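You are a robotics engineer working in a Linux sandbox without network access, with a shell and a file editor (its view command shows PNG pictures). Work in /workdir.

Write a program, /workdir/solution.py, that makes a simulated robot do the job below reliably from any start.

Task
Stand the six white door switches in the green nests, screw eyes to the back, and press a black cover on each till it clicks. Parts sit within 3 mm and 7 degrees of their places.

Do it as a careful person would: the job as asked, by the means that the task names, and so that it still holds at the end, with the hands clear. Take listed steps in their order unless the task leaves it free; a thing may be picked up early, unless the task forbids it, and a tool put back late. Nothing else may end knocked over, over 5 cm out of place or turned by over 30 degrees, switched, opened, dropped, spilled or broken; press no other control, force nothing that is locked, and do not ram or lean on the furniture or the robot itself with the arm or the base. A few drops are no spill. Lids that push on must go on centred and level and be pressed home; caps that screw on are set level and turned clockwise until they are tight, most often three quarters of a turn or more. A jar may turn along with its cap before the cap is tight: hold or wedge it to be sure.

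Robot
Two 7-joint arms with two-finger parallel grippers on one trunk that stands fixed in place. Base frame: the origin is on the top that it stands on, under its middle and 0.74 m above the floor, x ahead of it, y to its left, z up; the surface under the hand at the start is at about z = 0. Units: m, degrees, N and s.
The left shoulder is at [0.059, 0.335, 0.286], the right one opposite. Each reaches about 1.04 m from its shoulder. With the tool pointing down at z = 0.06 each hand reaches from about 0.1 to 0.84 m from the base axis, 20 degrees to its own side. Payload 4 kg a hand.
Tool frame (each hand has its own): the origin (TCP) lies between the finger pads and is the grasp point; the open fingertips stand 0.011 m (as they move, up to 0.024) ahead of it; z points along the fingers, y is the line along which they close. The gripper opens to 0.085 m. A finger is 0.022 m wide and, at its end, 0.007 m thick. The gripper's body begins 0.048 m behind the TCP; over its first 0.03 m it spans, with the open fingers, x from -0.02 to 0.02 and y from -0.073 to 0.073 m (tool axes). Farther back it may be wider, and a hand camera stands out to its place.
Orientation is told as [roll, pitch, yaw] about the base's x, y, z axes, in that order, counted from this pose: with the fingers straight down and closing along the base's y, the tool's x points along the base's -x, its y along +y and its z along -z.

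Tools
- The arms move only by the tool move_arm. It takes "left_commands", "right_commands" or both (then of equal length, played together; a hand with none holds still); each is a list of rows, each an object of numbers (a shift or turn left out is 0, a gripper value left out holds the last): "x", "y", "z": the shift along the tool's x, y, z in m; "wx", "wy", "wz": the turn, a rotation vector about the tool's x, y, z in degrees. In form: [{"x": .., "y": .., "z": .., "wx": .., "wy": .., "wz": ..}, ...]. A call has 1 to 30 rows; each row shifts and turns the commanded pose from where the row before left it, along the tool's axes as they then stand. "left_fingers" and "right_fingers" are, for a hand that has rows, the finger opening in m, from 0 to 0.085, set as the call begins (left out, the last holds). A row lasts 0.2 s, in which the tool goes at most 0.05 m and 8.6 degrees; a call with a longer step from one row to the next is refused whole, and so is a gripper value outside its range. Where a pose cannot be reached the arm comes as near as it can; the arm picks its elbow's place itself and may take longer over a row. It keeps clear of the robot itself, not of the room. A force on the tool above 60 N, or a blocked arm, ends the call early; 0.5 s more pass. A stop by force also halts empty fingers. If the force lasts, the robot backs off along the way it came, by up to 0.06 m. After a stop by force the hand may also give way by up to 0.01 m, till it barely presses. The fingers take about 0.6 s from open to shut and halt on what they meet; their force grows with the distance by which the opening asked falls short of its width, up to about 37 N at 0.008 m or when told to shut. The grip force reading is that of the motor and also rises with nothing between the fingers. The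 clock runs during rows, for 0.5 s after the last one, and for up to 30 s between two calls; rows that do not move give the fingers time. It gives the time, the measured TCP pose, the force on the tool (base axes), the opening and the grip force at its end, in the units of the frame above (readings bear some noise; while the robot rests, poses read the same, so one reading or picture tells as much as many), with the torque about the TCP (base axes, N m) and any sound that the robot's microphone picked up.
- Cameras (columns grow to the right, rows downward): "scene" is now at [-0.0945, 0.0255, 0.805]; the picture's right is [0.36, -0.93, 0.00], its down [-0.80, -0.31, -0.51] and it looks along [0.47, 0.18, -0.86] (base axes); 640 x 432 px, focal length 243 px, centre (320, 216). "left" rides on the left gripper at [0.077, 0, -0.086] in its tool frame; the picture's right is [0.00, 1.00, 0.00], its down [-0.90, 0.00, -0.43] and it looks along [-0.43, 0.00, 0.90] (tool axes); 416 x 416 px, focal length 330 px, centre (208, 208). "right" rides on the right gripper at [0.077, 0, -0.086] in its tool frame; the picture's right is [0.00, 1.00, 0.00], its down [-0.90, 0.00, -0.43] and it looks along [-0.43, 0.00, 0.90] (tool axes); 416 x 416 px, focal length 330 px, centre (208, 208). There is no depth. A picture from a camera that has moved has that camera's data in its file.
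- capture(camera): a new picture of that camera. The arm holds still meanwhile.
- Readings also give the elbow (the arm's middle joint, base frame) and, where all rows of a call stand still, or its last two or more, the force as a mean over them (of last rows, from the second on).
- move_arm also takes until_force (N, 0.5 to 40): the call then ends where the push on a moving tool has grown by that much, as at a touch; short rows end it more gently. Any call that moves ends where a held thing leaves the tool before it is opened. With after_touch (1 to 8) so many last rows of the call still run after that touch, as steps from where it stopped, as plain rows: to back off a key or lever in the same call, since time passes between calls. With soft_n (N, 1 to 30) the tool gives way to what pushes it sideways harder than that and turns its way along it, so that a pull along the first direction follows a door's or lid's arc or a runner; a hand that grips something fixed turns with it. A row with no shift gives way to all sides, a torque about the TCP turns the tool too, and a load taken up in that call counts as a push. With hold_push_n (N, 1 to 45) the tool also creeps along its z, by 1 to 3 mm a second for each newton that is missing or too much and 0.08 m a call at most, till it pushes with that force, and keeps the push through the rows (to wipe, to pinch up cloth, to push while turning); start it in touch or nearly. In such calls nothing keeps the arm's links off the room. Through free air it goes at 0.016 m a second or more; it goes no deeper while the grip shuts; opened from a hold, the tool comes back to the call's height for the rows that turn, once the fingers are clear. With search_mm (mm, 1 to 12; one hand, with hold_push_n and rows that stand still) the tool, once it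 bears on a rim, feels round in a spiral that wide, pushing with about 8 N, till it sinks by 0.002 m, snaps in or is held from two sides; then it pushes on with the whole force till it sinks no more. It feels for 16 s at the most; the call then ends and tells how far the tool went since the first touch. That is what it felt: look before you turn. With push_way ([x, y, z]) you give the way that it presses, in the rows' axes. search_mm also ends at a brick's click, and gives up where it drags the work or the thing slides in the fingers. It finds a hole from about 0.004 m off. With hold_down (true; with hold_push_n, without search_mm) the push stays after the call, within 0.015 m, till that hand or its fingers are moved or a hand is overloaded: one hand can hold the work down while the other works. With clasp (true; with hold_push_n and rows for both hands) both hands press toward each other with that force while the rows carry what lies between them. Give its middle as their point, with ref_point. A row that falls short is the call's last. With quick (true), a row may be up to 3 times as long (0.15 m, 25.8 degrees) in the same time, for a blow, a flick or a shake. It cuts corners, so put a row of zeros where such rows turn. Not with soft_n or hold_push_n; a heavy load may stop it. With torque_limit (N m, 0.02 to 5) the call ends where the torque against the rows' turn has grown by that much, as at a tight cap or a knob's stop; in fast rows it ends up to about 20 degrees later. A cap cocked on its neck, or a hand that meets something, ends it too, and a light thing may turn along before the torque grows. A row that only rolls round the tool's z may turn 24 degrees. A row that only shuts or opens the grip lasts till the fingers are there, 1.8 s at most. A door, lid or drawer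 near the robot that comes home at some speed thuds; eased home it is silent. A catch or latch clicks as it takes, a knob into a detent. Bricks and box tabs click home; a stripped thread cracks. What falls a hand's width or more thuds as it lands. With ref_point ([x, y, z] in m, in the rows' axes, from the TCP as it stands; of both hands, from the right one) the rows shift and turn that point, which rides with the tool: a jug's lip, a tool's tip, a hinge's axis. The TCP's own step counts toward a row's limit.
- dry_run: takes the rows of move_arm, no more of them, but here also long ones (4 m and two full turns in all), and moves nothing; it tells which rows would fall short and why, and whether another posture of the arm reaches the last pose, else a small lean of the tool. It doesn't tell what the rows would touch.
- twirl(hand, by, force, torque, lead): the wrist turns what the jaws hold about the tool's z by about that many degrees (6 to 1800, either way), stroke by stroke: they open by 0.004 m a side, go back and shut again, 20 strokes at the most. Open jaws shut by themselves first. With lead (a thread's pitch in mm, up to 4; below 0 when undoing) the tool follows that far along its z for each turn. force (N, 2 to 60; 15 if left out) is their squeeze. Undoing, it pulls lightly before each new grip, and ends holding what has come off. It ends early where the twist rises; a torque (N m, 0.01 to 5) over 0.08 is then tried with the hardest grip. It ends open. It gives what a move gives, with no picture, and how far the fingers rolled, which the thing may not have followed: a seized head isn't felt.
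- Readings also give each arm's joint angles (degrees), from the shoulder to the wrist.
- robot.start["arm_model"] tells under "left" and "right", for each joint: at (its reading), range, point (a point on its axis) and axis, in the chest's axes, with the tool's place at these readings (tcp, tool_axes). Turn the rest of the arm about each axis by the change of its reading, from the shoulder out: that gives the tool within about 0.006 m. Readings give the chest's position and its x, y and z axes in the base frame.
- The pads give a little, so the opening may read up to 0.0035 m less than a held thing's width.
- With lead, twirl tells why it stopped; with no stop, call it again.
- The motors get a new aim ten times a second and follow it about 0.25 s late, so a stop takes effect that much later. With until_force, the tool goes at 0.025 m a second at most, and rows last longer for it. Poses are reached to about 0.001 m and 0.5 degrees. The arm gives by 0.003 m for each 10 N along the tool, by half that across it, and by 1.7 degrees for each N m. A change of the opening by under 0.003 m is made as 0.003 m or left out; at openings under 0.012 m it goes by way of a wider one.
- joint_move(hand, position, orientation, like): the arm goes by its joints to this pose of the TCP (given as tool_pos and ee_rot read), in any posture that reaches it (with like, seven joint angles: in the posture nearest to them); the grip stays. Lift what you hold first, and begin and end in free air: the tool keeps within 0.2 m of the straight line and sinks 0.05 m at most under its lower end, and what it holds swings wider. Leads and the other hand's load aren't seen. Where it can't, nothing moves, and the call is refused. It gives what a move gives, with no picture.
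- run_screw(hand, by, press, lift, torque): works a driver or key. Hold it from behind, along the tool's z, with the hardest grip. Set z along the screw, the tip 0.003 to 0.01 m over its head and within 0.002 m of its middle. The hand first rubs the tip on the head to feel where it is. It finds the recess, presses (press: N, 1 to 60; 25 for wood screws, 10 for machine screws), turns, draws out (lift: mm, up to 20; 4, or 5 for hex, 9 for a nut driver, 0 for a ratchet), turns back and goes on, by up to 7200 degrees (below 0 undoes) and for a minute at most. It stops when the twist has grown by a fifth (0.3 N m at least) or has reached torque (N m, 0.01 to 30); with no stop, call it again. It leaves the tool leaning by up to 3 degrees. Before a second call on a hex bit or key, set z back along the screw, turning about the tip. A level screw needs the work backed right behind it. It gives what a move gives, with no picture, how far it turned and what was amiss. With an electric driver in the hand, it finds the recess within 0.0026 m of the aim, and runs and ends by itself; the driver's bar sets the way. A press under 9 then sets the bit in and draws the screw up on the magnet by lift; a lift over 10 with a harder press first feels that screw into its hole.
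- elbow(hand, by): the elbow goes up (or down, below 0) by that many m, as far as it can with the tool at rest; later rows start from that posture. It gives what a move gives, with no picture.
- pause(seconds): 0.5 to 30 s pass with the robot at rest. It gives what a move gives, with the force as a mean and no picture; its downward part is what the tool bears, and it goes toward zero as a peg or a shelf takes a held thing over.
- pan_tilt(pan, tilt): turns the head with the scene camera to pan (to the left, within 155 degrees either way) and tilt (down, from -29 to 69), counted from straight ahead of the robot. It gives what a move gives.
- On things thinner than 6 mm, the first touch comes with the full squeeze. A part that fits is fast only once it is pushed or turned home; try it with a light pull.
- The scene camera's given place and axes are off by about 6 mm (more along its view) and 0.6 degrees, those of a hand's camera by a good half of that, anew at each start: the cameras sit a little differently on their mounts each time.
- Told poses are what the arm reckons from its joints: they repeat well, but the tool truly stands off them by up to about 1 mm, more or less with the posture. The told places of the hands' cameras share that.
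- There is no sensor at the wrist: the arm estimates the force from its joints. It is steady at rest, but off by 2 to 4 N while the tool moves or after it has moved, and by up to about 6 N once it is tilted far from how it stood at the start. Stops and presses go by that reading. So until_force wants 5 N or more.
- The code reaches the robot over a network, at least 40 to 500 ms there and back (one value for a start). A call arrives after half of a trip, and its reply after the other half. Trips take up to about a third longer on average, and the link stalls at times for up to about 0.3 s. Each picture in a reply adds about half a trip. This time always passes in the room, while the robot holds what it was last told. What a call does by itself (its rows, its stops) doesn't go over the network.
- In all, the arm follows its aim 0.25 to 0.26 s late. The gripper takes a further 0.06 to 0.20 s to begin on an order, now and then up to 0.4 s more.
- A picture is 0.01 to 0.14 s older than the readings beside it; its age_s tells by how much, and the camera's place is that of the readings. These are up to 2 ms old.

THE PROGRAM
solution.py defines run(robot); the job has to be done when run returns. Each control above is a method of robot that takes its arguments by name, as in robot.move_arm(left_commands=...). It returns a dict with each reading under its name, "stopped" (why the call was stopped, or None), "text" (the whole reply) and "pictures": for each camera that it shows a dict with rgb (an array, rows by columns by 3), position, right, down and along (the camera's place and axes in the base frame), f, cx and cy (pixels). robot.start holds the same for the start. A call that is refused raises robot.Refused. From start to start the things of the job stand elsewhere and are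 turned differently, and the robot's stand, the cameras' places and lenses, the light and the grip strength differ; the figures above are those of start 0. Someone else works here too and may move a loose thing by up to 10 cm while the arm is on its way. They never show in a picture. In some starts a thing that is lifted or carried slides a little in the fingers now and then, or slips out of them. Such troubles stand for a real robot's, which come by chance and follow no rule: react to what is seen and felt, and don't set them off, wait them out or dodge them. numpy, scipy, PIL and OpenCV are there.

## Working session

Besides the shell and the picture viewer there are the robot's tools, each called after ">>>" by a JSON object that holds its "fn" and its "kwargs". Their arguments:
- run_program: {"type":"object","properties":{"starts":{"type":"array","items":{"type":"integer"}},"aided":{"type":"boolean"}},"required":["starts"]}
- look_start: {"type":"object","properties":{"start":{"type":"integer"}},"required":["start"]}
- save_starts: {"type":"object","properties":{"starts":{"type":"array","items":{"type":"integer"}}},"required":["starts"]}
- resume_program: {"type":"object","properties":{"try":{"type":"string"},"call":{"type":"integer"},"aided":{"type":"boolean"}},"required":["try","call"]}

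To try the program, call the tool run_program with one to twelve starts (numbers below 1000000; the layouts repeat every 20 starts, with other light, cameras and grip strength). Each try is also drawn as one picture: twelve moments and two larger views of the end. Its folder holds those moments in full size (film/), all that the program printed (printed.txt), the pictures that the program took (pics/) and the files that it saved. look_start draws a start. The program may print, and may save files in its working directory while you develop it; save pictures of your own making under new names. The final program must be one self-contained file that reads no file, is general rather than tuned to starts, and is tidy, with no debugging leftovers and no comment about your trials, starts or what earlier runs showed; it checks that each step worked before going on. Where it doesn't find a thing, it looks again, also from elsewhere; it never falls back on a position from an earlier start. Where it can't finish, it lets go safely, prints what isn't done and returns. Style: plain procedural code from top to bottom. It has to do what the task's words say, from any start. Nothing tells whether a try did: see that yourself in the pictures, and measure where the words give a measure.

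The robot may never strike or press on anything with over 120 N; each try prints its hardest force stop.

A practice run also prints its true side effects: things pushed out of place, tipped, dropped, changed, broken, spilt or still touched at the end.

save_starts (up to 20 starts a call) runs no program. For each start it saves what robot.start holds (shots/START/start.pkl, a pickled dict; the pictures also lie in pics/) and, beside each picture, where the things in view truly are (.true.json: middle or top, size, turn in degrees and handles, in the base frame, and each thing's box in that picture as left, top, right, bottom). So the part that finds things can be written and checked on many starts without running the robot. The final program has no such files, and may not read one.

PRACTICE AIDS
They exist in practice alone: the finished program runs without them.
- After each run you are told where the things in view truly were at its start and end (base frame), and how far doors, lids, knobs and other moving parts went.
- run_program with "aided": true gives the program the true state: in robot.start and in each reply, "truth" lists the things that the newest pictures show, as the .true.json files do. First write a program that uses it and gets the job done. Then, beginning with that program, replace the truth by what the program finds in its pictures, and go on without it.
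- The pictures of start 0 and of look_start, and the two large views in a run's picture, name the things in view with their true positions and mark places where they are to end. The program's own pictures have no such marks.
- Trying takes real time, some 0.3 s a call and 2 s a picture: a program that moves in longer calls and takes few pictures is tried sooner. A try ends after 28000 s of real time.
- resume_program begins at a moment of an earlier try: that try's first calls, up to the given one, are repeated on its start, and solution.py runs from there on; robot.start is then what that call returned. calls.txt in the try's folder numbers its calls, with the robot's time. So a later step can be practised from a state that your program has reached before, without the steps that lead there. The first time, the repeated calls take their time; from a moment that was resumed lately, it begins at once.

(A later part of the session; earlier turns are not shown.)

>>> {"fn": "run_program", "kwargs": {"starts": [120,123,126,128,133,136], "aided": true}}

```text
start 120: the program ran to its end; ended at 894 s after 785 calls; force stops 0; side effects: none; picture: runs/011_start120/film.png
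truly, at the start (base frame, m): white door switch middle [0.242, -0.011, 0.008], turned 13.0 degrees; white door switch middle [0.242, -0.076, 0.008], turned 1.0 degrees; white door switch middle [0.322, -0.013, 0.008], turned -20.0 degrees; white door switch middle [0.322, -0.076, 0.008], turned -4.0 degrees; white door switch middle [0.402, -0.013, 0.008], turned -20.0 degrees; white door switch middle [0.402, -0.076, 0.008], turned 7.0 degrees; black switch cover middle [0.402, 0.386, 0.008], turned -137.0 degrees; black switch cover middle [0.221, 0.388, 0.008], turned 145.0 degrees; black switch cover middle [0.321, 0.422, 0.008], turned 117.0 degrees; black switch cover middle [0.381, 0.287, 0.008], turned 33.0 degrees; black switch cover middle [0.211, 0.242, 0.008], turned -86.0 degrees; black switch cover middle [0.149, 0.305, 0.008], turned 71.0 degrees; fifth switch plunger middle [0.405, -0.014, 0.031], slid to 0.0 (shut 0.0, open 0.008); third switch plunger middle [0.325, -0.014, 0.031], slid to 0.0 (shut 0.0, open 0.008); sixth switch plunger middle [0.406, -0.075, 0.031], slid to 0.0 (shut 0.0, open 0.008); fourth switch plunger middle [0.326, -0.076, 0.031], slid to 0.0 (shut 0.0, open 0.008)
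truly, at the end (base frame, m): white door switch middle [0.289, 0.184, 0.024], turned 0.0 degrees; white door switch middle [0.289, 0.13, 0.024], turned 0.0 degrees; white door switch middle [0.289, 0.076, 0.024], turned 0.0 degrees; black switch cover middle [0.363, 0.184, 0.041], turned 0.0 degrees; black switch cover middle [0.221, 0.388, 0.008], turned 145.0 degrees; black switch cover middle [0.363, 0.13, 0.041], turned 0.0 degrees; black switch cover middle [0.194, 0.222, 0.008], turned 10.0 degrees; black switch cover middle [0.363, 0.076, 0.041], turned 0.0 degrees; black switch cover middle [0.149, 0.305, 0.008], turned 71.0 degrees; leaflet middle [0.537, -0.38, 0.133], turned -90.0 degrees; leaflet middle [0.467, 0.76, 0.133], turned -90.0 degrees; yellow slider middle [0.388, -0.24, 0.008], turned -100.0 degrees; white terminal base middle [0.333, -0.265, 0.014], turned -82.0 degrees; black plunger middle [0.263, -0.283, 0.035], turned -90.0 degrees; steel spring middle [0.333, -0.205, 0.007], turned -90.0 degrees; second cover tip middle [0.233, 0.38, 0.018], slid to 0.0 (shut 0.0, open 0.004)
truly, parts that move: fifth switch plunger slides from 0 (shut) to 8 (open) mm: 0 at the start, 0 to 0 on the way, 0 at the end; third switch plunger slides from 0 (shut) to 8 (open) mm: 0 at the start, 0 to 0.2 on the way, 0 at the end; sixth switch plunger slides from 0 (shut) to 8 (open) mm: 0 at the start, 0 to 0 on the way, 0 at the end; fourth switch plunger slides from 0 (shut) to 8 (open) mm: 0 at the start, 0 to 0 on the way, 0 at the end; first cover tip slides from 0 (shut) to 4 (open) mm: 0 at the start, 0 to 0 on the way, 0 at the end; third cover tip slides from 0 (shut) to 4 (open) mm: 0 at the start, 0 to 0 on the way, 0 at the end; fourth cover tip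 slides from 0 (shut) to 4 (open) mm: 0 at the start, 0 to 0.1 on the way, 0.1 at the end; fifth cover tip slides from 0 (shut) to 4 (open) mm: 0 at the start, 0 to 0 on the way, 0 at the end
Every nest has its switch.
Not done: 3 of the six nests lack their cover.

start 123: the program ran to its end; ended at 1797 s after 1215 calls; force stops 0; side effects: none; picture: runs/011_start123/film.png
truly, at the start (base frame, m): white door switch middle [0.192, -0.061, 0.008], turned 13.0 degrees; white door switch middle [0.192, -0.126, 0.008], turned 1.0 degrees; white door switch middle [0.272, -0.063, 0.008], turned -20.0 degrees; white door switch middle [0.272, -0.126, 0.008], turned -4.0 degrees; white door switch middle [0.352, -0.063, 0.008], turned -20.0 degrees; white door switch middle [0.352, -0.126, 0.008], turned 7.0 degrees; black switch cover middle [0.223, 0.21, 0.008], turned -22.0 degrees; black switch cover middle [0.236, 0.304, 0.008], turned 2.0 degrees; black switch cover middle [0.331, 0.259, 0.008], turned -168.0 degrees; black switch cover middle [0.055, 0.196, 0.008], turned -137.0 degrees; black switch cover middle [0.326, 0.318, 0.008], turned -94.0 degrees; black switch cover middle [0.172, 0.294, 0.008], turned 90.0 degrees; leaflet middle [0.532, 0.146, 0.133], turned -86.0 degrees; fifth switch plunger middle [0.355, -0.064, 0.031], slid to 0.0 (shut 0.0, open 0.008); sixth switch plunger middle [0.356, -0.125, 0.031], slid to 0.0 (shut 0.0, open 0.008); leaflet middle [0.416, 0.71, 0.133], turned -90.0 degrees
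truly, at the end (base frame, m): white door switch middle [0.155, 0.078, 0.008], turned 0.0 degrees; white door switch middle [0.239, 0.08, 0.024], turned -1.0 degrees; white door switch middle [0.274, -0.073, 0.008], turned 0.0 degrees; black switch cover middle [0.239, 0.08, 0.041], turned 0.0 degrees; black switch cover middle [0.312, 0.135, 0.041], turned 0.0 degrees; black switch cover middle [0.313, 0.08, 0.041], turned 0.0 degrees; black switch cover middle [0.055, 0.196, 0.008], turned -137.0 degrees; black switch cover middle [0.326, 0.318, 0.008], turned -94.0 degrees; black switch cover middle [0.313, 0.026, 0.041], turned 0.0 degrees; leaflet middle [0.487, -0.43, 0.133], turned -90.0 degrees; leaflet middle [0.416, 0.71, 0.133], turned -90.0 degrees; yellow slider middle [0.338, -0.29, 0.008], turned -100.0 degrees; white terminal base middle [0.283, -0.315, 0.014], turned -82.0 degrees; steel spring middle [0.283, -0.255, 0.007], turned -90.0 degrees; black plunger middle [0.213, -0.333, 0.035], turned -90.0 degrees; grey returnable box middle [0.164, 0.704, 0.02], turned -90.0 degrees
truly, parts that move: fifth switch plunger slides from 0 (shut) to 8 (open) mm: 0 at the start, 0 to 0 on the way, 0 at the end; sixth switch plunger slides from 0 (shut) to 8 (open) mm: 0 at the start, 0 to 0.1 on the way, 0 at the end; fifth cover tip slides from 0 (shut) to 4 (open) mm: 0 at the start, 0 to 0 on the way, 0 at the end; third cover tip slides from 0 (shut) to 4 (open) mm: 0 at the start, 0 to 0 on the way, 0 at the end; first cover tip slides from 0 (shut) to 4 (open) mm: 0 at the start, 0 to 0 on the way, 0 at the end; sixth cover tip slides from 0 (shut) to 4 (open) mm: 0 at the start, 0 to 0 on the way, 0 at the end; fourth cover tip slides from 0 (shut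) to 4 (open) mm: 0 at the start, 0 to 0 on the way, 0 at the end; first switch plunger slides from 0 (shut) to 8 (open) mm: 0 at the start, 0 to 0 on the way, 0 at the end
Not done: 2 of the six nests lack their switch.
Not done: 2 of the six nests lack their cover.

start 126: the program ran to its end; ended at 1504 s after 1421 calls; force stops 0; side effects: none; picture: runs/011_start126/film.png
truly, at the start (base frame, m): white door switch middle [0.242, 0.039, 0.008], turned 13.0 degrees; white door switch middle [0.242, -0.026, 0.008], turned 1.0 degrees; white door switch middle [0.322, 0.037, 0.008], turned -20.0 degrees; white door switch middle [0.322, -0.026, 0.008], turned -4.0 degrees; white door switch middle [0.402, 0.037, 0.008], turned -20.0 degrees; white door switch middle [0.402, -0.026, 0.008], turned 7.0 degrees; black switch cover middle [0.146, 0.114, 0.008], turned -179.0 degrees; black switch cover middle [0.226, 0.304, 0.008], turned -145.0 degrees; black switch cover middle [0.145, 0.242, 0.008], turned 156.0 degrees; black switch cover middle [0.462, 0.435, 0.008], turned -33.0 degrees; black switch cover middle [0.39, 0.421, 0.008], turned -39.0 degrees; black switch cover middle [0.155, 0.355, 0.008], turned 57.0 degrees; fourth cover tip middle [0.45, 0.443, 0.018], slid to 0.0 (shut 0.0, open 0.004); sixth switch plunger middle [0.406, -0.025, 0.031], slid to 0.0 (shut 0.0, open 0.008); fifth switch plunger middle [0.405, 0.036, 0.031], slid to 0.0 (shut 0.0, open 0.008); fourth switch plunger middle [0.326, -0.026, 0.031], slid to 0.0 (shut 0.0, open 0.008)
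truly, at the end (base frame, m): white door switch middle [0.289, 0.126, 0.024], turned 0.0 degrees; white door switch middle [0.363, 0.233, 0.024], turned 0.0 degrees; white door switch middle [0.289, 0.18, 0.024], turned 0.0 degrees; black switch cover middle [0.362, 0.18, 0.041], turned 0.0 degrees; black switch cover middle [0.226, 0.304, 0.008], turned -145.0 degrees; black switch cover middle [0.363, 0.126, 0.041], turned 0.0 degrees; black switch cover middle [0.288, 0.234, 0.041], turned 0.0 degrees; black switch cover middle [0.363, 0.234, 0.041], turned 0.0 degrees; black switch cover middle [0.155, 0.355, 0.008], turned 57.0 degrees; leaflet middle [0.537, -0.33, 0.133], turned -90.0 degrees; white terminal base middle [0.333, -0.215, 0.014], turned -82.0 degrees; yellow slider middle [0.388, -0.19, 0.008], turned -100.0 degrees; leaflet middle [0.467, 0.81, 0.133], turned -90.0 degrees; black plunger middle [0.263, -0.233, 0.035], turned -90.0 degrees; brass contact middle [0.263, -0.191, 0.02], turned -90.0 degrees; steel spring middle [0.333, -0.155, 0.007], turned -90.0 degrees
truly, parts that move: fourth cover tip slides from 0 (shut) to 4 (open) mm: 0 at the start, 0 to 0.8 on the way, 0 at the end; sixth switch plunger slides from 0 (shut) to 8 (open) mm: 0 at the start, 0 to 6.9 on the way, 0 at the end; fifth switch plunger slides from 0 (shut) to 8 (open) mm: 0 at the start, 0 to 0 on the way, 0 at the end; fourth switch plunger slides from 0 (shut) to 8 (open) mm: 0 at the start, 0 to 0 on the way, 0 at the end; fifth cover tip slides from 0 (shut) to 4 (open) mm: 0 at the start, 0 to 0 on the way, 0 at the end; third switch plunger slides from 0 (shut) to 8 (open) mm: 0 at the start, 0 to 0 on the way, 0 at the end; first cover tip slides from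 0 (shut) to 4 (open) mm: 0 at the start, 0 to 0 on the way, 0 at the end; third cover tip slides from 0 (shut) to 4 (open) mm: 0 at the start, 0 to 0 on the way, 0 at the end
Every nest has its switch.
Not done: 2 of the six nests lack their cover.

start 128: the program ran to its end; ended at 3312 s after 1547 calls; force stops 0; side effects: sl base tipped; sl base was pushed out of place; picture: runs/011_start128/film.png
truly, at the start (base frame, m): white door switch middle [0.242, 0.089, 0.008], turned 13.0 degrees; white door switch middle [0.242, 0.024, 0.008], turned 1.0 degrees; white door switch middle [0.322, 0.087, 0.008], turned -20.0 degrees; white door switch middle [0.322, 0.024, 0.008], turned -4.0 degrees; white door switch middle [0.402, 0.087, 0.008], turned -20.0 degrees; white door switch middle [0.402, 0.024, 0.008], turned 7.0 degrees; black switch cover middle [0.163, 0.272, 0.008], turned -24.0 degrees; black switch cover middle [0.484, 0.474, 0.008], turned -146.0 degrees; black switch cover middle [0.207, 0.216, 0.008], turned 9.0 degrees; black switch cover middle [0.378, 0.388, 0.008], turned -88.0 degrees; sixth switch plunger middle [0.406, 0.025, 0.031], slid to 0.0 (shut 0.0, open 0.008); fourth switch plunger middle [0.326, 0.024, 0.031], slid to 0.0 (shut 0.0, open 0.008); fifth switch plunger middle [0.405, 0.086, 0.031], slid to 0.0 (shut 0.0, open 0.008); third switch plunger middle [0.325, 0.086, 0.031], slid to 0.0 (shut 0.0, open 0.008); leaflet middle [0.551, 0.157, 0.133], turned -89.0 degrees; steel spring middle [0.333, -0.105, 0.007], turned -90.0 degrees
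truly, at the end (base frame, m): white door switch middle [0.289, 0.176, 0.024], turned 0.0 degrees; white door switch middle [0.434, 0.173, 0.014], turned -154.0 degrees; black switch cover middle [0.289, 0.23, 0.041], turned 0.0 degrees; black switch cover middle [0.363, 0.23, 0.041], turned 0.0 degrees; black switch cover middle [0.363, 0.285, 0.041], turned 0.0 degrees; black switch cover middle [0.362, 0.177, 0.041], turned 0.0 degrees; leaflet middle [0.537, -0.28, 0.133], turned -90.0 degrees; white terminal base middle [0.351, -0.218, 0.012], turned 162.0 degrees; black plunger middle [0.263, -0.183, 0.035], turned -90.0 degrees; yellow slider middle [0.388, -0.14, 0.008], turned -100.0 degrees; leaflet middle [0.466, 0.86, 0.133], turned -90.0 degrees; fourth cover tip middle [0.349, 0.285, 0.051], slid to 0.0 (shut 0.0, open 0.004); brass contact middle [0.263, -0.141, 0.02], turned -90.0 degrees; steel spring middle [0.333, -0.104, 0.007], turned -90.0 degrees; brass contact middle [0.263, -0.103, 0.02], turned -90.0 degrees; long divider middle [0.103, 0.752, 0.019], turned -90.0 degrees
truly, parts that move: sixth switch plunger slides from 0 (shut) to 8 (open) mm: 0 at the start, 0 to 0 on the way, 0 at the end; fourth switch plunger slides from 0 (shut) to 8 (open) mm: 0 at the start, 0 to 0 on the way, 0 at the end; fifth switch plunger slides from 0 (shut) to 8 (open) mm: 0 at the start, 0 to 0.1 on the way, 0 at the end; third switch plunger slides from 0 (shut) to 8 (open) mm: 0 at the start, 0 to 0 on the way, 0 at the end; sixth cover tip slides from 0 (shut) to 4 (open) mm: 0 at the start, 0 to 0 on the way, 0 at the end; second cover tip slides from 0 (shut) to 4 (open) mm: 0 at the start, 0 to 0 on the way, 0 at the end; fifth cover tip slides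 from 0 (shut) to 4 (open) mm: 0 at the start, 0 to 0 on the way, 0 at the end; third cover tip slides from 0 (shut) to 4 (open) mm: 0 at the start, 0 to 0 on the way, 0 at the end
Not done: 1 of the six nests lack their switch.
Not done: 2 of the six nests lack their cover.

start 133: the program ran to its end; ended at 716 s after 460 calls; force stops 0; side effects: none; picture: runs/011_start133/film.png
truly, at the start (base frame, m): white door switch middle [0.242, -0.011, 0.008], turned 13.0 degrees; white door switch middle [0.242, -0.076, 0.008], turned 1.0 degrees; white door switch middle [0.322, -0.013, 0.008], turned -20.0 degrees; white door switch middle [0.322, -0.076, 0.008], turned -4.0 degrees; white door switch middle [0.402, -0.013, 0.008], turned -20.0 degrees; white door switch middle [0.402, -0.076, 0.008], turned 7.0 degrees; black switch cover middle [0.204, 0.113, 0.008], turned 19.0 degrees; black switch cover middle [0.347, 0.267, 0.008], turned -67.0 degrees; black switch cover middle [0.188, 0.294, 0.008], turned 157.0 degrees; black switch cover middle [0.32, 0.336, 0.008], turned -161.0 degrees; black switch cover middle [0.432, 0.329, 0.008], turned 148.0 degrees; black switch cover middle [0.408, 0.225, 0.008], turned 101.0 degrees; fifth switch plunger middle [0.405, -0.014, 0.031], slid to 0.0 (shut 0.0, open 0.008); sixth switch plunger middle [0.406, -0.075, 0.031], slid to 0.0 (shut 0.0, open 0.008); third switch plunger middle [0.325, -0.014, 0.031], slid to 0.0 (shut 0.0, open 0.008); fourth switch plunger middle [0.326, -0.076, 0.031], slid to 0.0 (shut 0.0, open 0.008)
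truly, at the end (base frame, m): white door switch middle [0.289, 0.077, 0.024], turned 0.0 degrees; white door switch middle [0.289, 0.13, 0.024], turned 0.0 degrees; white door switch middle [0.362, 0.184, 0.024], turned 0.0 degrees; white door switch middle [0.289, 0.184, 0.024], turned 0.0 degrees; white door switch middle [0.363, 0.13, 0.024], turned 1.0 degrees; white door switch middle [0.363, 0.077, 0.024], turned 0.0 degrees; black switch cover middle [0.289, 0.184, 0.041], turned 0.0 degrees; black switch cover middle [0.363, 0.076, 0.041], turned 0.0 degrees; black switch cover middle [0.289, 0.077, 0.041], turned 0.0 degrees; black switch cover middle [0.363, 0.13, 0.041], turned 0.0 degrees; black switch cover middle [0.362, 0.184, 0.041], turned 0.0 degrees; black switch cover middle [0.289, 0.131, 0.041], turned 0.0 degrees; leaflet middle [0.537, -0.38, 0.133], turned -90.0 degrees; leaflet middle [0.467, 0.76, 0.133], turned -90.0 degrees; yellow slider middle [0.388, -0.24, 0.008], turned -100.0 degrees; white terminal base middle [0.333, -0.265, 0.014], turned -82.0 degrees
truly, parts that move: fifth switch plunger slides from 0 (shut) to 8 (open) mm: 0 at the start, 0 to 6.7 on the way, 0 at the end; sixth switch plunger slides from 0 (shut) to 8 (open) mm: 0 at the start, 0 to 0 on the way, 0 at the end; third switch plunger slides from 0 (shut) to 8 (open) mm: 0 at the start, 0 to 0 on the way, 0 at the end; fourth switch plunger slides from 0 (shut) to 8 (open) mm: 0 at the start, 0 to 0 on the way, 0 at the end; fifth cover tip slides from 0 (shut) to 4 (open) mm: 0 at the start, 0 to 0 on the way, 0 at the end; fourth cover tip slides from 0 (shut) to 4 (open) mm: 0 at the start, 0 to 0 on the way, 0 at the end; second cover tip slides from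 0 (shut) to 4 (open) mm: 0 at the start, 0 to 0 on the way, 0 at the end; sixth cover tip slides from 0 (shut) to 4 (open) mm: 0 at the start, 0 to 0 on the way, 0 at the end
Every nest has its switch.
Every nest has its cover.

start 136: the program ran to its end; ended at 1701 s after 872 calls; force stops 0; side effects: none; picture: runs/011_start136/film.png
truly, at the start (base frame, m): white door switch middle [0.242, -0.061, 0.008], turned 13.0 degrees; white door switch middle [0.242, -0.126, 0.008], turned 1.0 degrees; white door switch middle [0.322, -0.063, 0.008], turned -20.0 degrees; white door switch middle [0.322, -0.126, 0.008], turned -4.0 degrees; white door switch middle [0.402, -0.063, 0.008], turned -20.0 degrees; white door switch middle [0.402, -0.126, 0.008], turned 7.0 degrees; black switch cover middle [0.087, 0.096, 0.008], turned -26.0 degrees; black switch cover middle [0.309, 0.291, 0.008], turned 25.0 degrees; black switch cover middle [0.174, 0.129, 0.008], turned 89.0 degrees; black switch cover middle [0.357, 0.345, 0.008], turned 177.0 degrees; black switch cover middle [0.359, 0.238, 0.008], turned 168.0 degrees; black switch cover middle [0.137, 0.217, 0.008], turned -163.0 degrees; fifth switch plunger middle [0.405, -0.064, 0.031], slid to 0.0 (shut 0.0, open 0.008); sixth switch plunger middle [0.406, -0.125, 0.031], slid to 0.0 (shut 0.0, open 0.008); leaflet middle [0.595, 0.054, 0.133], turned -83.0 degrees; fourth cover tip middle [0.37, 0.345, 0.018], slid to 0.0 (shut 0.0, open 0.004)
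truly, at the end (base frame, m): white door switch middle [0.288, 0.026, 0.024], turned 0.0 degrees; black switch cover middle [0.335, 0.103, 0.027], turned 37.0 degrees; black switch cover middle [0.363, 0.135, 0.041], turned 0.0 degrees; black switch cover middle [0.289, 0.135, 0.041], turned 0.0 degrees; black switch cover middle [0.289, 0.081, 0.041], turned 3.0 degrees; black switch cover middle [0.363, 0.08, 0.041], turned 1.0 degrees; black switch cover middle [0.363, 0.026, 0.041], turned 0.0 degrees; leaflet middle [0.537, -0.43, 0.133], turned -90.0 degrees; leaflet middle [0.466, 0.71, 0.133], turned -90.0 degrees; yellow slider middle [0.388, -0.29, 0.008], turned -100.0 degrees; red push seal middle [0.234, 0.542, 0.018], turned -90.0 degrees; white terminal base middle [0.327, -0.313, 0.014], turned -75.0 degrees; black plunger middle [0.263, -0.333, 0.035], turned -90.0 degrees; steel spring middle [0.333, -0.255, 0.007], turned -90.0 degrees; grey returnable box middle [0.214, 0.704, 0.02], turned -90.0 degrees; long divider middle [0.103, 0.602, 0.019], turned -90.0 degrees
truly, parts that move: fifth switch plunger slides from 0 (shut) to 8 (open) mm: 0 at the start, 0 to 0 on the way, 0 at the end; sixth switch plunger slides from 0 (shut) to 8 (open) mm: 0 at the start, 0 to 0 on the way, 0 at the end; fourth cover tip slides from 0 (shut) to 4 (open) mm: 0 at the start, 0 to 0.4 on the way, 0 at the end; fifth cover tip slides from 0 (shut) to 4 (open) mm: 0 at the start, 0 to 0 on the way, 0 at the end; third cover tip slides from 0 (shut) to 4 (open) mm: 0 at the start, 0 to 0 on the way, 0 at the end; sixth cover tip slides from 0 (shut) to 4 (open) mm: 0 at the start, 0 to 0 on the way, 0 at the end; first cover tip slides from 0 (shut) to 4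 (open) mm: 0 at the start, 0 to 0.2 on the way, 0.2 at the end; first switch plunger slides from 0 (shut) to 8 (open) mm: 0 at the start, 0 to 0 on the way, 0 at the end
Every nest has its switch.
Not done: 1 of the six nests lack their cover.
```

```bash
cd /workdir; cat > lg.sh <<'E'
#!/bin/bash
grep -E "PLAN|DROP|STRAY|FAILED|LOST|SLID|NOT SEATED|not there|gone|no view|park failed|ADOPTED|${2:-xxxx}" runs/$1/log.txt | sed -E 's/ tool <[^>]*>//; s/\[[0-9.]+ \[.*\]\] //' | cut -c1-${3:-190}
E
chmod +x lg.sh; ./lg.sh 011_start120
```

```text
 25  104/ 27 PLAN switch left nest 0 part <388.1 -6.5 3.1|-0.0 42.8 -20.0> to <348.3 184.7 55.3|180.0 15.0 180.0> 17.6 33
 45  143/ 32 PLAN switch left nest 1 part <387.3 -77.1 3.0|-0.4 42.4 6.1> to <348.1 130.1 55.2|180.0 14.9 179.9> 17.6 33
 63  172/ 34 PLAN switch left nest 2 part <306.7 -7.0 3.3|0.0 43.1 -19.9> to <347.8 76.1 55.2|180.0 15.0 179.9> 17.6 33
 73  199/ 35 DROP switch fixture <344.3 95.7 64.6|0.2 -0.2 -65.5>
 75  201/ 35 DELIVERY FAILED
 75  202/ 35 LOST False <341.6 101.4 108.9|179.8 15.1 114.3>
102  258/ 55   STRAY (319 118 20) <308.1 125.0 42.3|-146.8 13.6 -122.9>]
103  269/ 56 PLAN switch left nest None part <308.1 125.0 42.3|-146.8 13.6 -122.9> to <194.7 108.6 25.5|180.0 -51.8 90.0> 23 38
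121  306/ 58 PLAN switch left nest 2 part <227.1 -15.4 3.3|-0.3 42.7 13.2> to <348.1 76.5 55.0|179.8 15.1 179.9> 17.6 33
141  343/ 60 PLAN switch left nest 5 part <306.4 -75.1 3.4|-0.6 42.6 -4.1> to <274.1 76.1 54.9|179.8 15.0 179.9> 17.6 33
163  381/ 62 PLAN switch right nest 3 part <225.9 -75.9 3.4|-0.2 43.2 0.2> to <274.0 183.9 55.1|179.9 15.0 179.8> 17.6 33
171  394/ 64 PLAN switch right nest 3 part <225.9 -75.9 3.4|-0.2 43.2 0.2> to <274.0 183.9 55.1|179.9 15.0 179.8> 17.6 33
191  440/ 67 PLAN switch right nest None part <194.6 111.6 10.9|-94.6 -0.0 0.1> to <203.3 77.9 27.1|180.0 0.4 90.0> 43.8 59
209  475/ 70 PLAN switch right nest None part <194.4 53.3 11.1|-95.0 -0.1 -0.1> to <177.7 121.9 31.6|171.7 52.8 173.4> 43.8 59
229  528/ 73 PLAN switch right nest 4 part <200.4 131.5 3.2|-0.3 43.0 -91.8> to <274.1 129.7 54.6|180.0 15.0 180.0> 17.6 33
239  546/ 73 DROP switch bench <322.1 -69.0 62.7|-2.4 13.3 -16.8>
241  549/ 73 DELIVERY FAILED
241  549/ 73 LOST False <326.6 -68.4 107.2|-177.7 1.7 163.8>
251  562/ 75 PLAN switch right nest 4 part <323.3 -70.0 3.2|-0.2 42.7 -16.1> to <274.0 130.1 55.1|180.0 15.1 180.0> 17.6 33
263  581/ 75   in hand [0.65 (0.4 -0.1 0.5 0.1 -0.3 -0.1)] [0.78 (-1.2 -0 2.8 0.1 -1.6 -0)] SLID
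272  600/ 77 PLAN cover left nest 0 part <402.2 387.2 -0.1|0.3 -0.2 -136.3> to <360.0 183.8 59.5|-180.0 0.1 179.9> 22.4 37
296  639/ 79 PLAN cover left nest 1 part <319.5 422.4 -0.0|-0.1 0.1 117.2> to <359.4 130.1 59.4|179.9 0.0 179.9> 22.4 37
307  660/ 80   in hand [0.6 (0.2 -0.1 -0.4 -0.1 -0.6 -0.2)] [0.7 (1.3 0 -2 -0.2 0.3 -0)] SLID
321  683/ 82 PLAN cover left nest 2 part <381.4 288.5 -0.2|0.0 -0.5 31.6> to <359.6 76.1 59.5|-180.0 0.1 179.9> 22.4 37
330  700/ 83 DROP cover bench <154.6 32.5 75.6|-0.5 25.9 -35.4>
332  702/ 83 DELIVERY FAILED
332  702/ 83 LOST False <161.6 27.7 100.6|-179.5 -25.9 144.7>
346  724/ 84 PLAN cover right nest 2 part <211.5 241.5 0.7|0.7 -0.3 -86.4> to <359.8 76.4 60.0|-180.0 0.2 180.0> 22.4 37
371  768/ 87 PLAN cover right nest 3 part <151.9 33.9 0.3|0.0 -0.1 -35.6> to <286.3 184.1 58.9|179.9 0.2 180.0> 22.4 37
380  781/ 87 DROP cover bench <188.1 168.5 84.5|30.0 -23.1 10.0>
382  784/ 87 DELIVERY FAILED
382  784/ 87 LOST False <179.0 153.6 103.6|150.0 23.1 -170.0>
421  854/ 94 NO PLAN [<221.3 390.3 -0.3|0.2 0.5 145.1> <149.6 306.2 0.4|0.0 -0.3 70.8> <196.2 224.3 14.9|179.1 18.3 10.7>]
502 1004/110 NO PLAN [<221.8 388.5 -0.3|0.5 0.1 144.6> <149.8 305.7 0.2|0.1 -0.7 70.3> <196.8 224.1 14.7|177.9 19.3 9.9>]
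615 1224/141 NO PLAN [<222.2 388.4 -0.3|0.7 -0.2 144.6> <149.6 305.8 0.1|0.0 -1.0 70.2> <196.5 224.2 14.4|176.8 20.1 9.8>]
697 1355/154 NO PLAN [<221.9 388.3 -0.3|0.9 -0.4 144.8> <149.6 305.9 0.0|0.2 -0.7 70.2> <196.5 224.4 14.2|176.1 20.4 9.9>]
```

```bash
cd /workdir && awk '$1>=370 && $1<=440' runs/011_start120/log.txt | cut -c1-230 | head -70
```

```text
370  767/ 87   refit fixture 0.79 <317.2 130.1 0.1|0.1 -0.2 -0.0>
370  767/ 87   in nest cover 2 0.73 (-0.92 0.2 1.39 0.12 0.06 -0.13)
370  767/ 87   level 2 0.0 75 1374
371  768/ 87 PLAN cover right nest 3 part <151.9 33.9 0.3|0.0 -0.1 -35.6> tool <149.4 35.7 26.1|180.0 0.1 144.4> to <286.3 184.1 58.9|179.9 0.2 180.0> 22.4 37
374  771/ 87   see cover 0.73 [0.77 [0.73 0.99 0.0]] <152.5 33.5 0.5|-0.4 0.1 -35.5>
377  775/ 87   grip 22.4 34.8 err (-0.1 -0.1 -0.1)
380  781/ 87 DROP cover bench <188.1 168.5 84.5|30.0 -23.1 10.0>
382  784/ 87 DELIVERY FAILED
382  784/ 87 LOST False <179.0 153.6 103.6|150.0 23.1 -170.0>
388  792/ 88   refit fixture 0.8 <317.2 130.3 0.6|0.1 -0.2 -0.0>
388  792/ 88   level 0 0.0 47 967
388  792/ 88   level 1 0.0 47 925
388  792/ 88   level 2 0.0 44 962
388  792/ 88   level 3 0.0 221 972
388  792/ 88   level 4 0.0 216 931
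388  792/ 88   level 5 0.0 194 952
391  795/ 88   see cover 0.75 [0.7 [0.77 0.98 0.0]] <149.6 306.2 0.4|0.0 -0.3 70.8>
391  796/ 89   see cover 0.66 [0.75 [0.77 0.98 0.0]] <196.2 224.3 14.9|179.1 18.3 10.7>
392  805/ 93     dry run right 27 row 7, 8, 9, 10, 11, 12, 13, 14, 15, 16, 17, 18, 19, 20, 21, 22, 23, 24, 25, 26, 27 (row 7: the arm would meet the robot's body; short by 0.008 m and 10.0 degrees; another posture of the arm reach
393  806/ 93     dry run right 20 row 5, 6, 7, 8, 9, 10, 11, 12, 13, 14 (row 5: the arm would meet the robot's body; short by 0.003 m and 3.0 degrees; another posture of the arm reaches the last pose)
394  808/ 93     dry run right 22 row 5, 6, 7, 8, 9, 10, 11, 12, 13, 14, 15, 16, 17, 18, 19, 20, 21, 22 (row 5: the arm would meet the robot's body; short by 0.003 m and 3.0 degrees; no clear posture reaches the last pose from her
395  810/ 93     dry run right 27 row 7, 8, 9, 10, 11, 12, 13, 14, 15, 16, 17, 18, 19, 20, 21, 22, 23, 24, 25, 26, 27 (row 7: the arm would meet the robot's body; short by 0.008 m and 10.0 degrees; another posture of the arm reach
396  812/ 93     dry run right 23 row 7, 8, 9, 10, 11, 12, 13, 14, 15, 16, 17, 18, 19, 20, 21, 22, 23 (row 7: the arm would meet the robot's body; short by 0.008 m and 10.0 degrees; another posture of the arm reaches the last pose
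397  813/ 93     dry run right 23 row 7, 8, 9, 10, 11, 12, 13, 14, 15, 16, 17, 18, 19, 20, 21, 22, 23 (row 7: the arm would meet the robot's body; short by 0.008 m and 10.0 degrees; another posture of the arm reaches the last pose
398  815/ 93     dry run right 27 row 7, 8, 9, 10, 11, 12, 13, 14, 15, 16, 17, 18, 19, 20, 21, 22, 23, 24, 25, 26, 27 (row 7: the arm would meet the robot's body; short by 0.011 m and 14.0 degrees; another posture of the arm reach
399  816/ 94     dry run right 23 row 7, 8, 9, 10, 11, 12, 13, 14, 15, 16, 17, 18, 19, 20, 21, 22, 23 (row 7: the arm would meet the robot's body; short by 0.011 m and 14.0 degrees; another posture of the arm reaches the last pose
400  817/ 94     dry run right 23 row 7, 8, 9, 10, 11, 12, 13, 14, 15, 16, 17, 18, 19, 20, 21, 22, 23 (row 7: the arm would meet the robot's body; short by 0.011 m and 14.0 degrees; another posture of the arm reaches the last pose
401  819/ 94     dry run right 27 row 7, 8, 9, 10, 11, 12, 13, 14, 15, 16, 17, 18, 19, 20, 21, 22, 23, 24, 25, 26, 27 (row 7: the arm would meet the robot's body; short by 0.008 m and 10.0 degrees; another posture of the arm reach
402  820/ 94     dry run right 23 row 7, 8, 9, 10, 11, 12, 13, 14, 15, 16, 17, 18, 19, 20, 21, 22, 23 (row 7: the arm would meet the robot's body; short by 0.008 m and 10.0 degrees; another posture of the arm reaches the last pose
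403  821/ 94     dry run right 23 row 7, 8, 9, 10, 11, 12, 13, 14, 15, 16, 17, 18, 19, 20, 21, 22, 23 (row 7: the arm would meet the robot's body; short by 0.008 m and 10.0 degrees; another posture of the arm reaches the last pose
404  823/ 94     dry run right 27 row 7, 8, 9, 10, 11, 12, 13, 14, 15, 16, 17, 18, 19, 20, 21, 22, 23, 24, 25, 26, 27 (row 7: the arm would meet the robot's body; short by 0.011 m and 14.0 degrees; another posture of the arm reach
405  825/ 94     dry run right 27 row 7, 8, 9, 10, 11, 12, 13, 14, 15, 16, 17, 18, 19, 20, 21, 22, 23, 24, 25, 26, 27 (row 7: the arm would meet the robot's body; short by 0.011 m and 14.0 degrees; another posture of the arm reach
406  827/ 94     dry run right 27 row 7, 8, 9, 10, 11, 12, 13, 14, 15, 16, 17, 18, 19, 20, 21, 22, 23, 24, 25, 26, 27 (row 7: the arm would meet the robot's body; short by 0.011 m and 14.0 degrees; another posture of the arm reach
407  828/ 94     dry run right 27 row 7, 8, 9, 10, 11, 12, 13, 14, 15, 16, 17, 18, 19, 20, 21, 22, 23, 24, 25, 26, 27 (row 7: the arm would meet the robot's body; short by 0.011 m and 14.0 degrees; another posture of the arm reach
408  829/ 94     dry run right 23 row 7, 8, 9, 10, 11, 12, 13, 14, 15, 16, 17, 18, 19, 20, 21, 22, 23 (row 7: the arm would meet the robot's body; short by 0.011 m and 14.0 degrees; another posture of the arm reaches the last pose
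409  831/ 94     dry run right 23 row 7, 8, 9, 10, 11, 12, 13, 14, 15, 16, 17, 18, 19, 20, 21, 22, 23 (row 7: the arm would meet the robot's body; short by 0.011 m and 14.0 degrees; another posture of the arm reaches the last pose
410  833/ 94     dry run right 27 row 7, 8, 9, 10, 11, 12, 13, 14, 15, 16, 17, 18, 19, 20, 21, 22, 23, 24, 25, 26, 27 (row 7: the arm would meet the robot's body; short by 0.011 m and 14.0 degrees; another posture of the arm reach
411  835/ 94     dry run right 27 row 7, 8, 9, 10, 11, 12, 13, 14, 15, 16, 17, 18, 19, 20, 21, 22, 23, 24, 25, 26, 27 (row 7: the arm would meet the robot's body; short by 0.011 m and 14.0 degrees; another posture of the arm reach
412  837/ 94     dry run right 27 row 7, 8, 9, 10, 11, 12, 13, 14, 15, 16, 17, 18, 19, 20, 21, 22, 23, 24, 25, 26, 27 (row 7: the arm would meet the robot's body; short by 0.011 m and 14.0 degrees; another posture of the arm reach
413  839/ 94     dry run right 27 row 7, 8, 9, 10, 11, 12, 13, 14, 15, 16, 17, 18, 19, 20, 21, 22, 23, 24, 25, 26, 27 (row 7: the arm would meet the robot's body; short by 0.011 m and 14.0 degrees; another posture of the arm reach
414  841/ 94     dry run right 23 row 7, 8, 9, 10, 11, 12, 13, 14, 15, 16, 17, 18, 19, 20, 21, 22, 23 (row 7: the arm would meet the robot's body; short by 0.011 m and 14.0 degrees; another posture of the arm reaches the last pose
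415  842/ 94     dry run right 23 row 7, 8, 9, 10, 11, 12, 13, 14, 15, 16, 17, 18, 19, 20, 21, 22, 23 (row 7: the arm would meet the robot's body; short by 0.011 m and 14.0 degrees; another posture of the arm reaches the last pose
416  844/ 94     dry run right 27 row 7, 8, 9, 10, 11, 12, 13, 14, 15, 16, 17, 18, 19, 20, 21, 22, 23, 24, 25, 26, 27 (row 7: the arm would meet the robot's body; short by 0.011 m and 14.0 degrees; another posture of the arm reach
417  846/ 94     dry run right 27 row 7, 8, 9, 10, 11, 12, 13, 14, 15, 16, 17, 18, 19, 20, 21, 22, 23, 24, 25, 26, 27 (row 7: the arm would meet the robot's body; short by 0.011 m and 14.0 degrees; another posture of the arm reach
418  848/ 94     dry run right 27 row 7, 8, 9, 10, 11, 12, 13, 14, 15, 16, 17, 18, 19, 20, 21, 22, 23, 24, 25, 26, 27 (row 7: the arm would meet the robot's body; short by 0.011 m and 14.0 degrees; another posture of the arm reach
419  851/ 94     dry run right 27 row 7, 8, 9, 10, 11, 12, 13, 14, 15, 16, 17, 18, 19, 20, 21, 22, 23, 24, 25, 26, 27 (row 7: the arm would meet the robot's body; short by 0.011 m and 14.0 degrees; another posture of the arm reach
420  852/ 94     dry run right 23 row 7, 8, 9, 10, 11, 12, 13, 14, 15, 16, 17, 18, 19, 20, 21, 22, 23 (row 7: the arm would meet the robot's body; short by 0.011 m and 14.0 degrees; another posture of the arm reaches the last pose
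421  854/ 94     dry run right 23 row 7, 8, 9, 10, 11, 12, 13, 14, 15, 16, 17, 18, 19, 20, 21, 22, 23 (row 7: the arm would meet the robot's body; short by 0.011 m and 14.0 degrees; another posture of the arm reaches the last pose
421  854/ 94 NO PLAN [<221.3 390.3 -0.3|0.2 0.5 145.1> <149.6 306.2 0.4|0.0 -0.3 70.8> <196.2 224.3 14.9|179.1 18.3 10.7>]
440  889/ 95     move right 30 {} <442.1 -313.1 339.5|179.9 0.3 6.8> err (-0.8 -1.4 -0.9) 0.4 F [-0.5 0.9 0.0] w 85.1 None 
```

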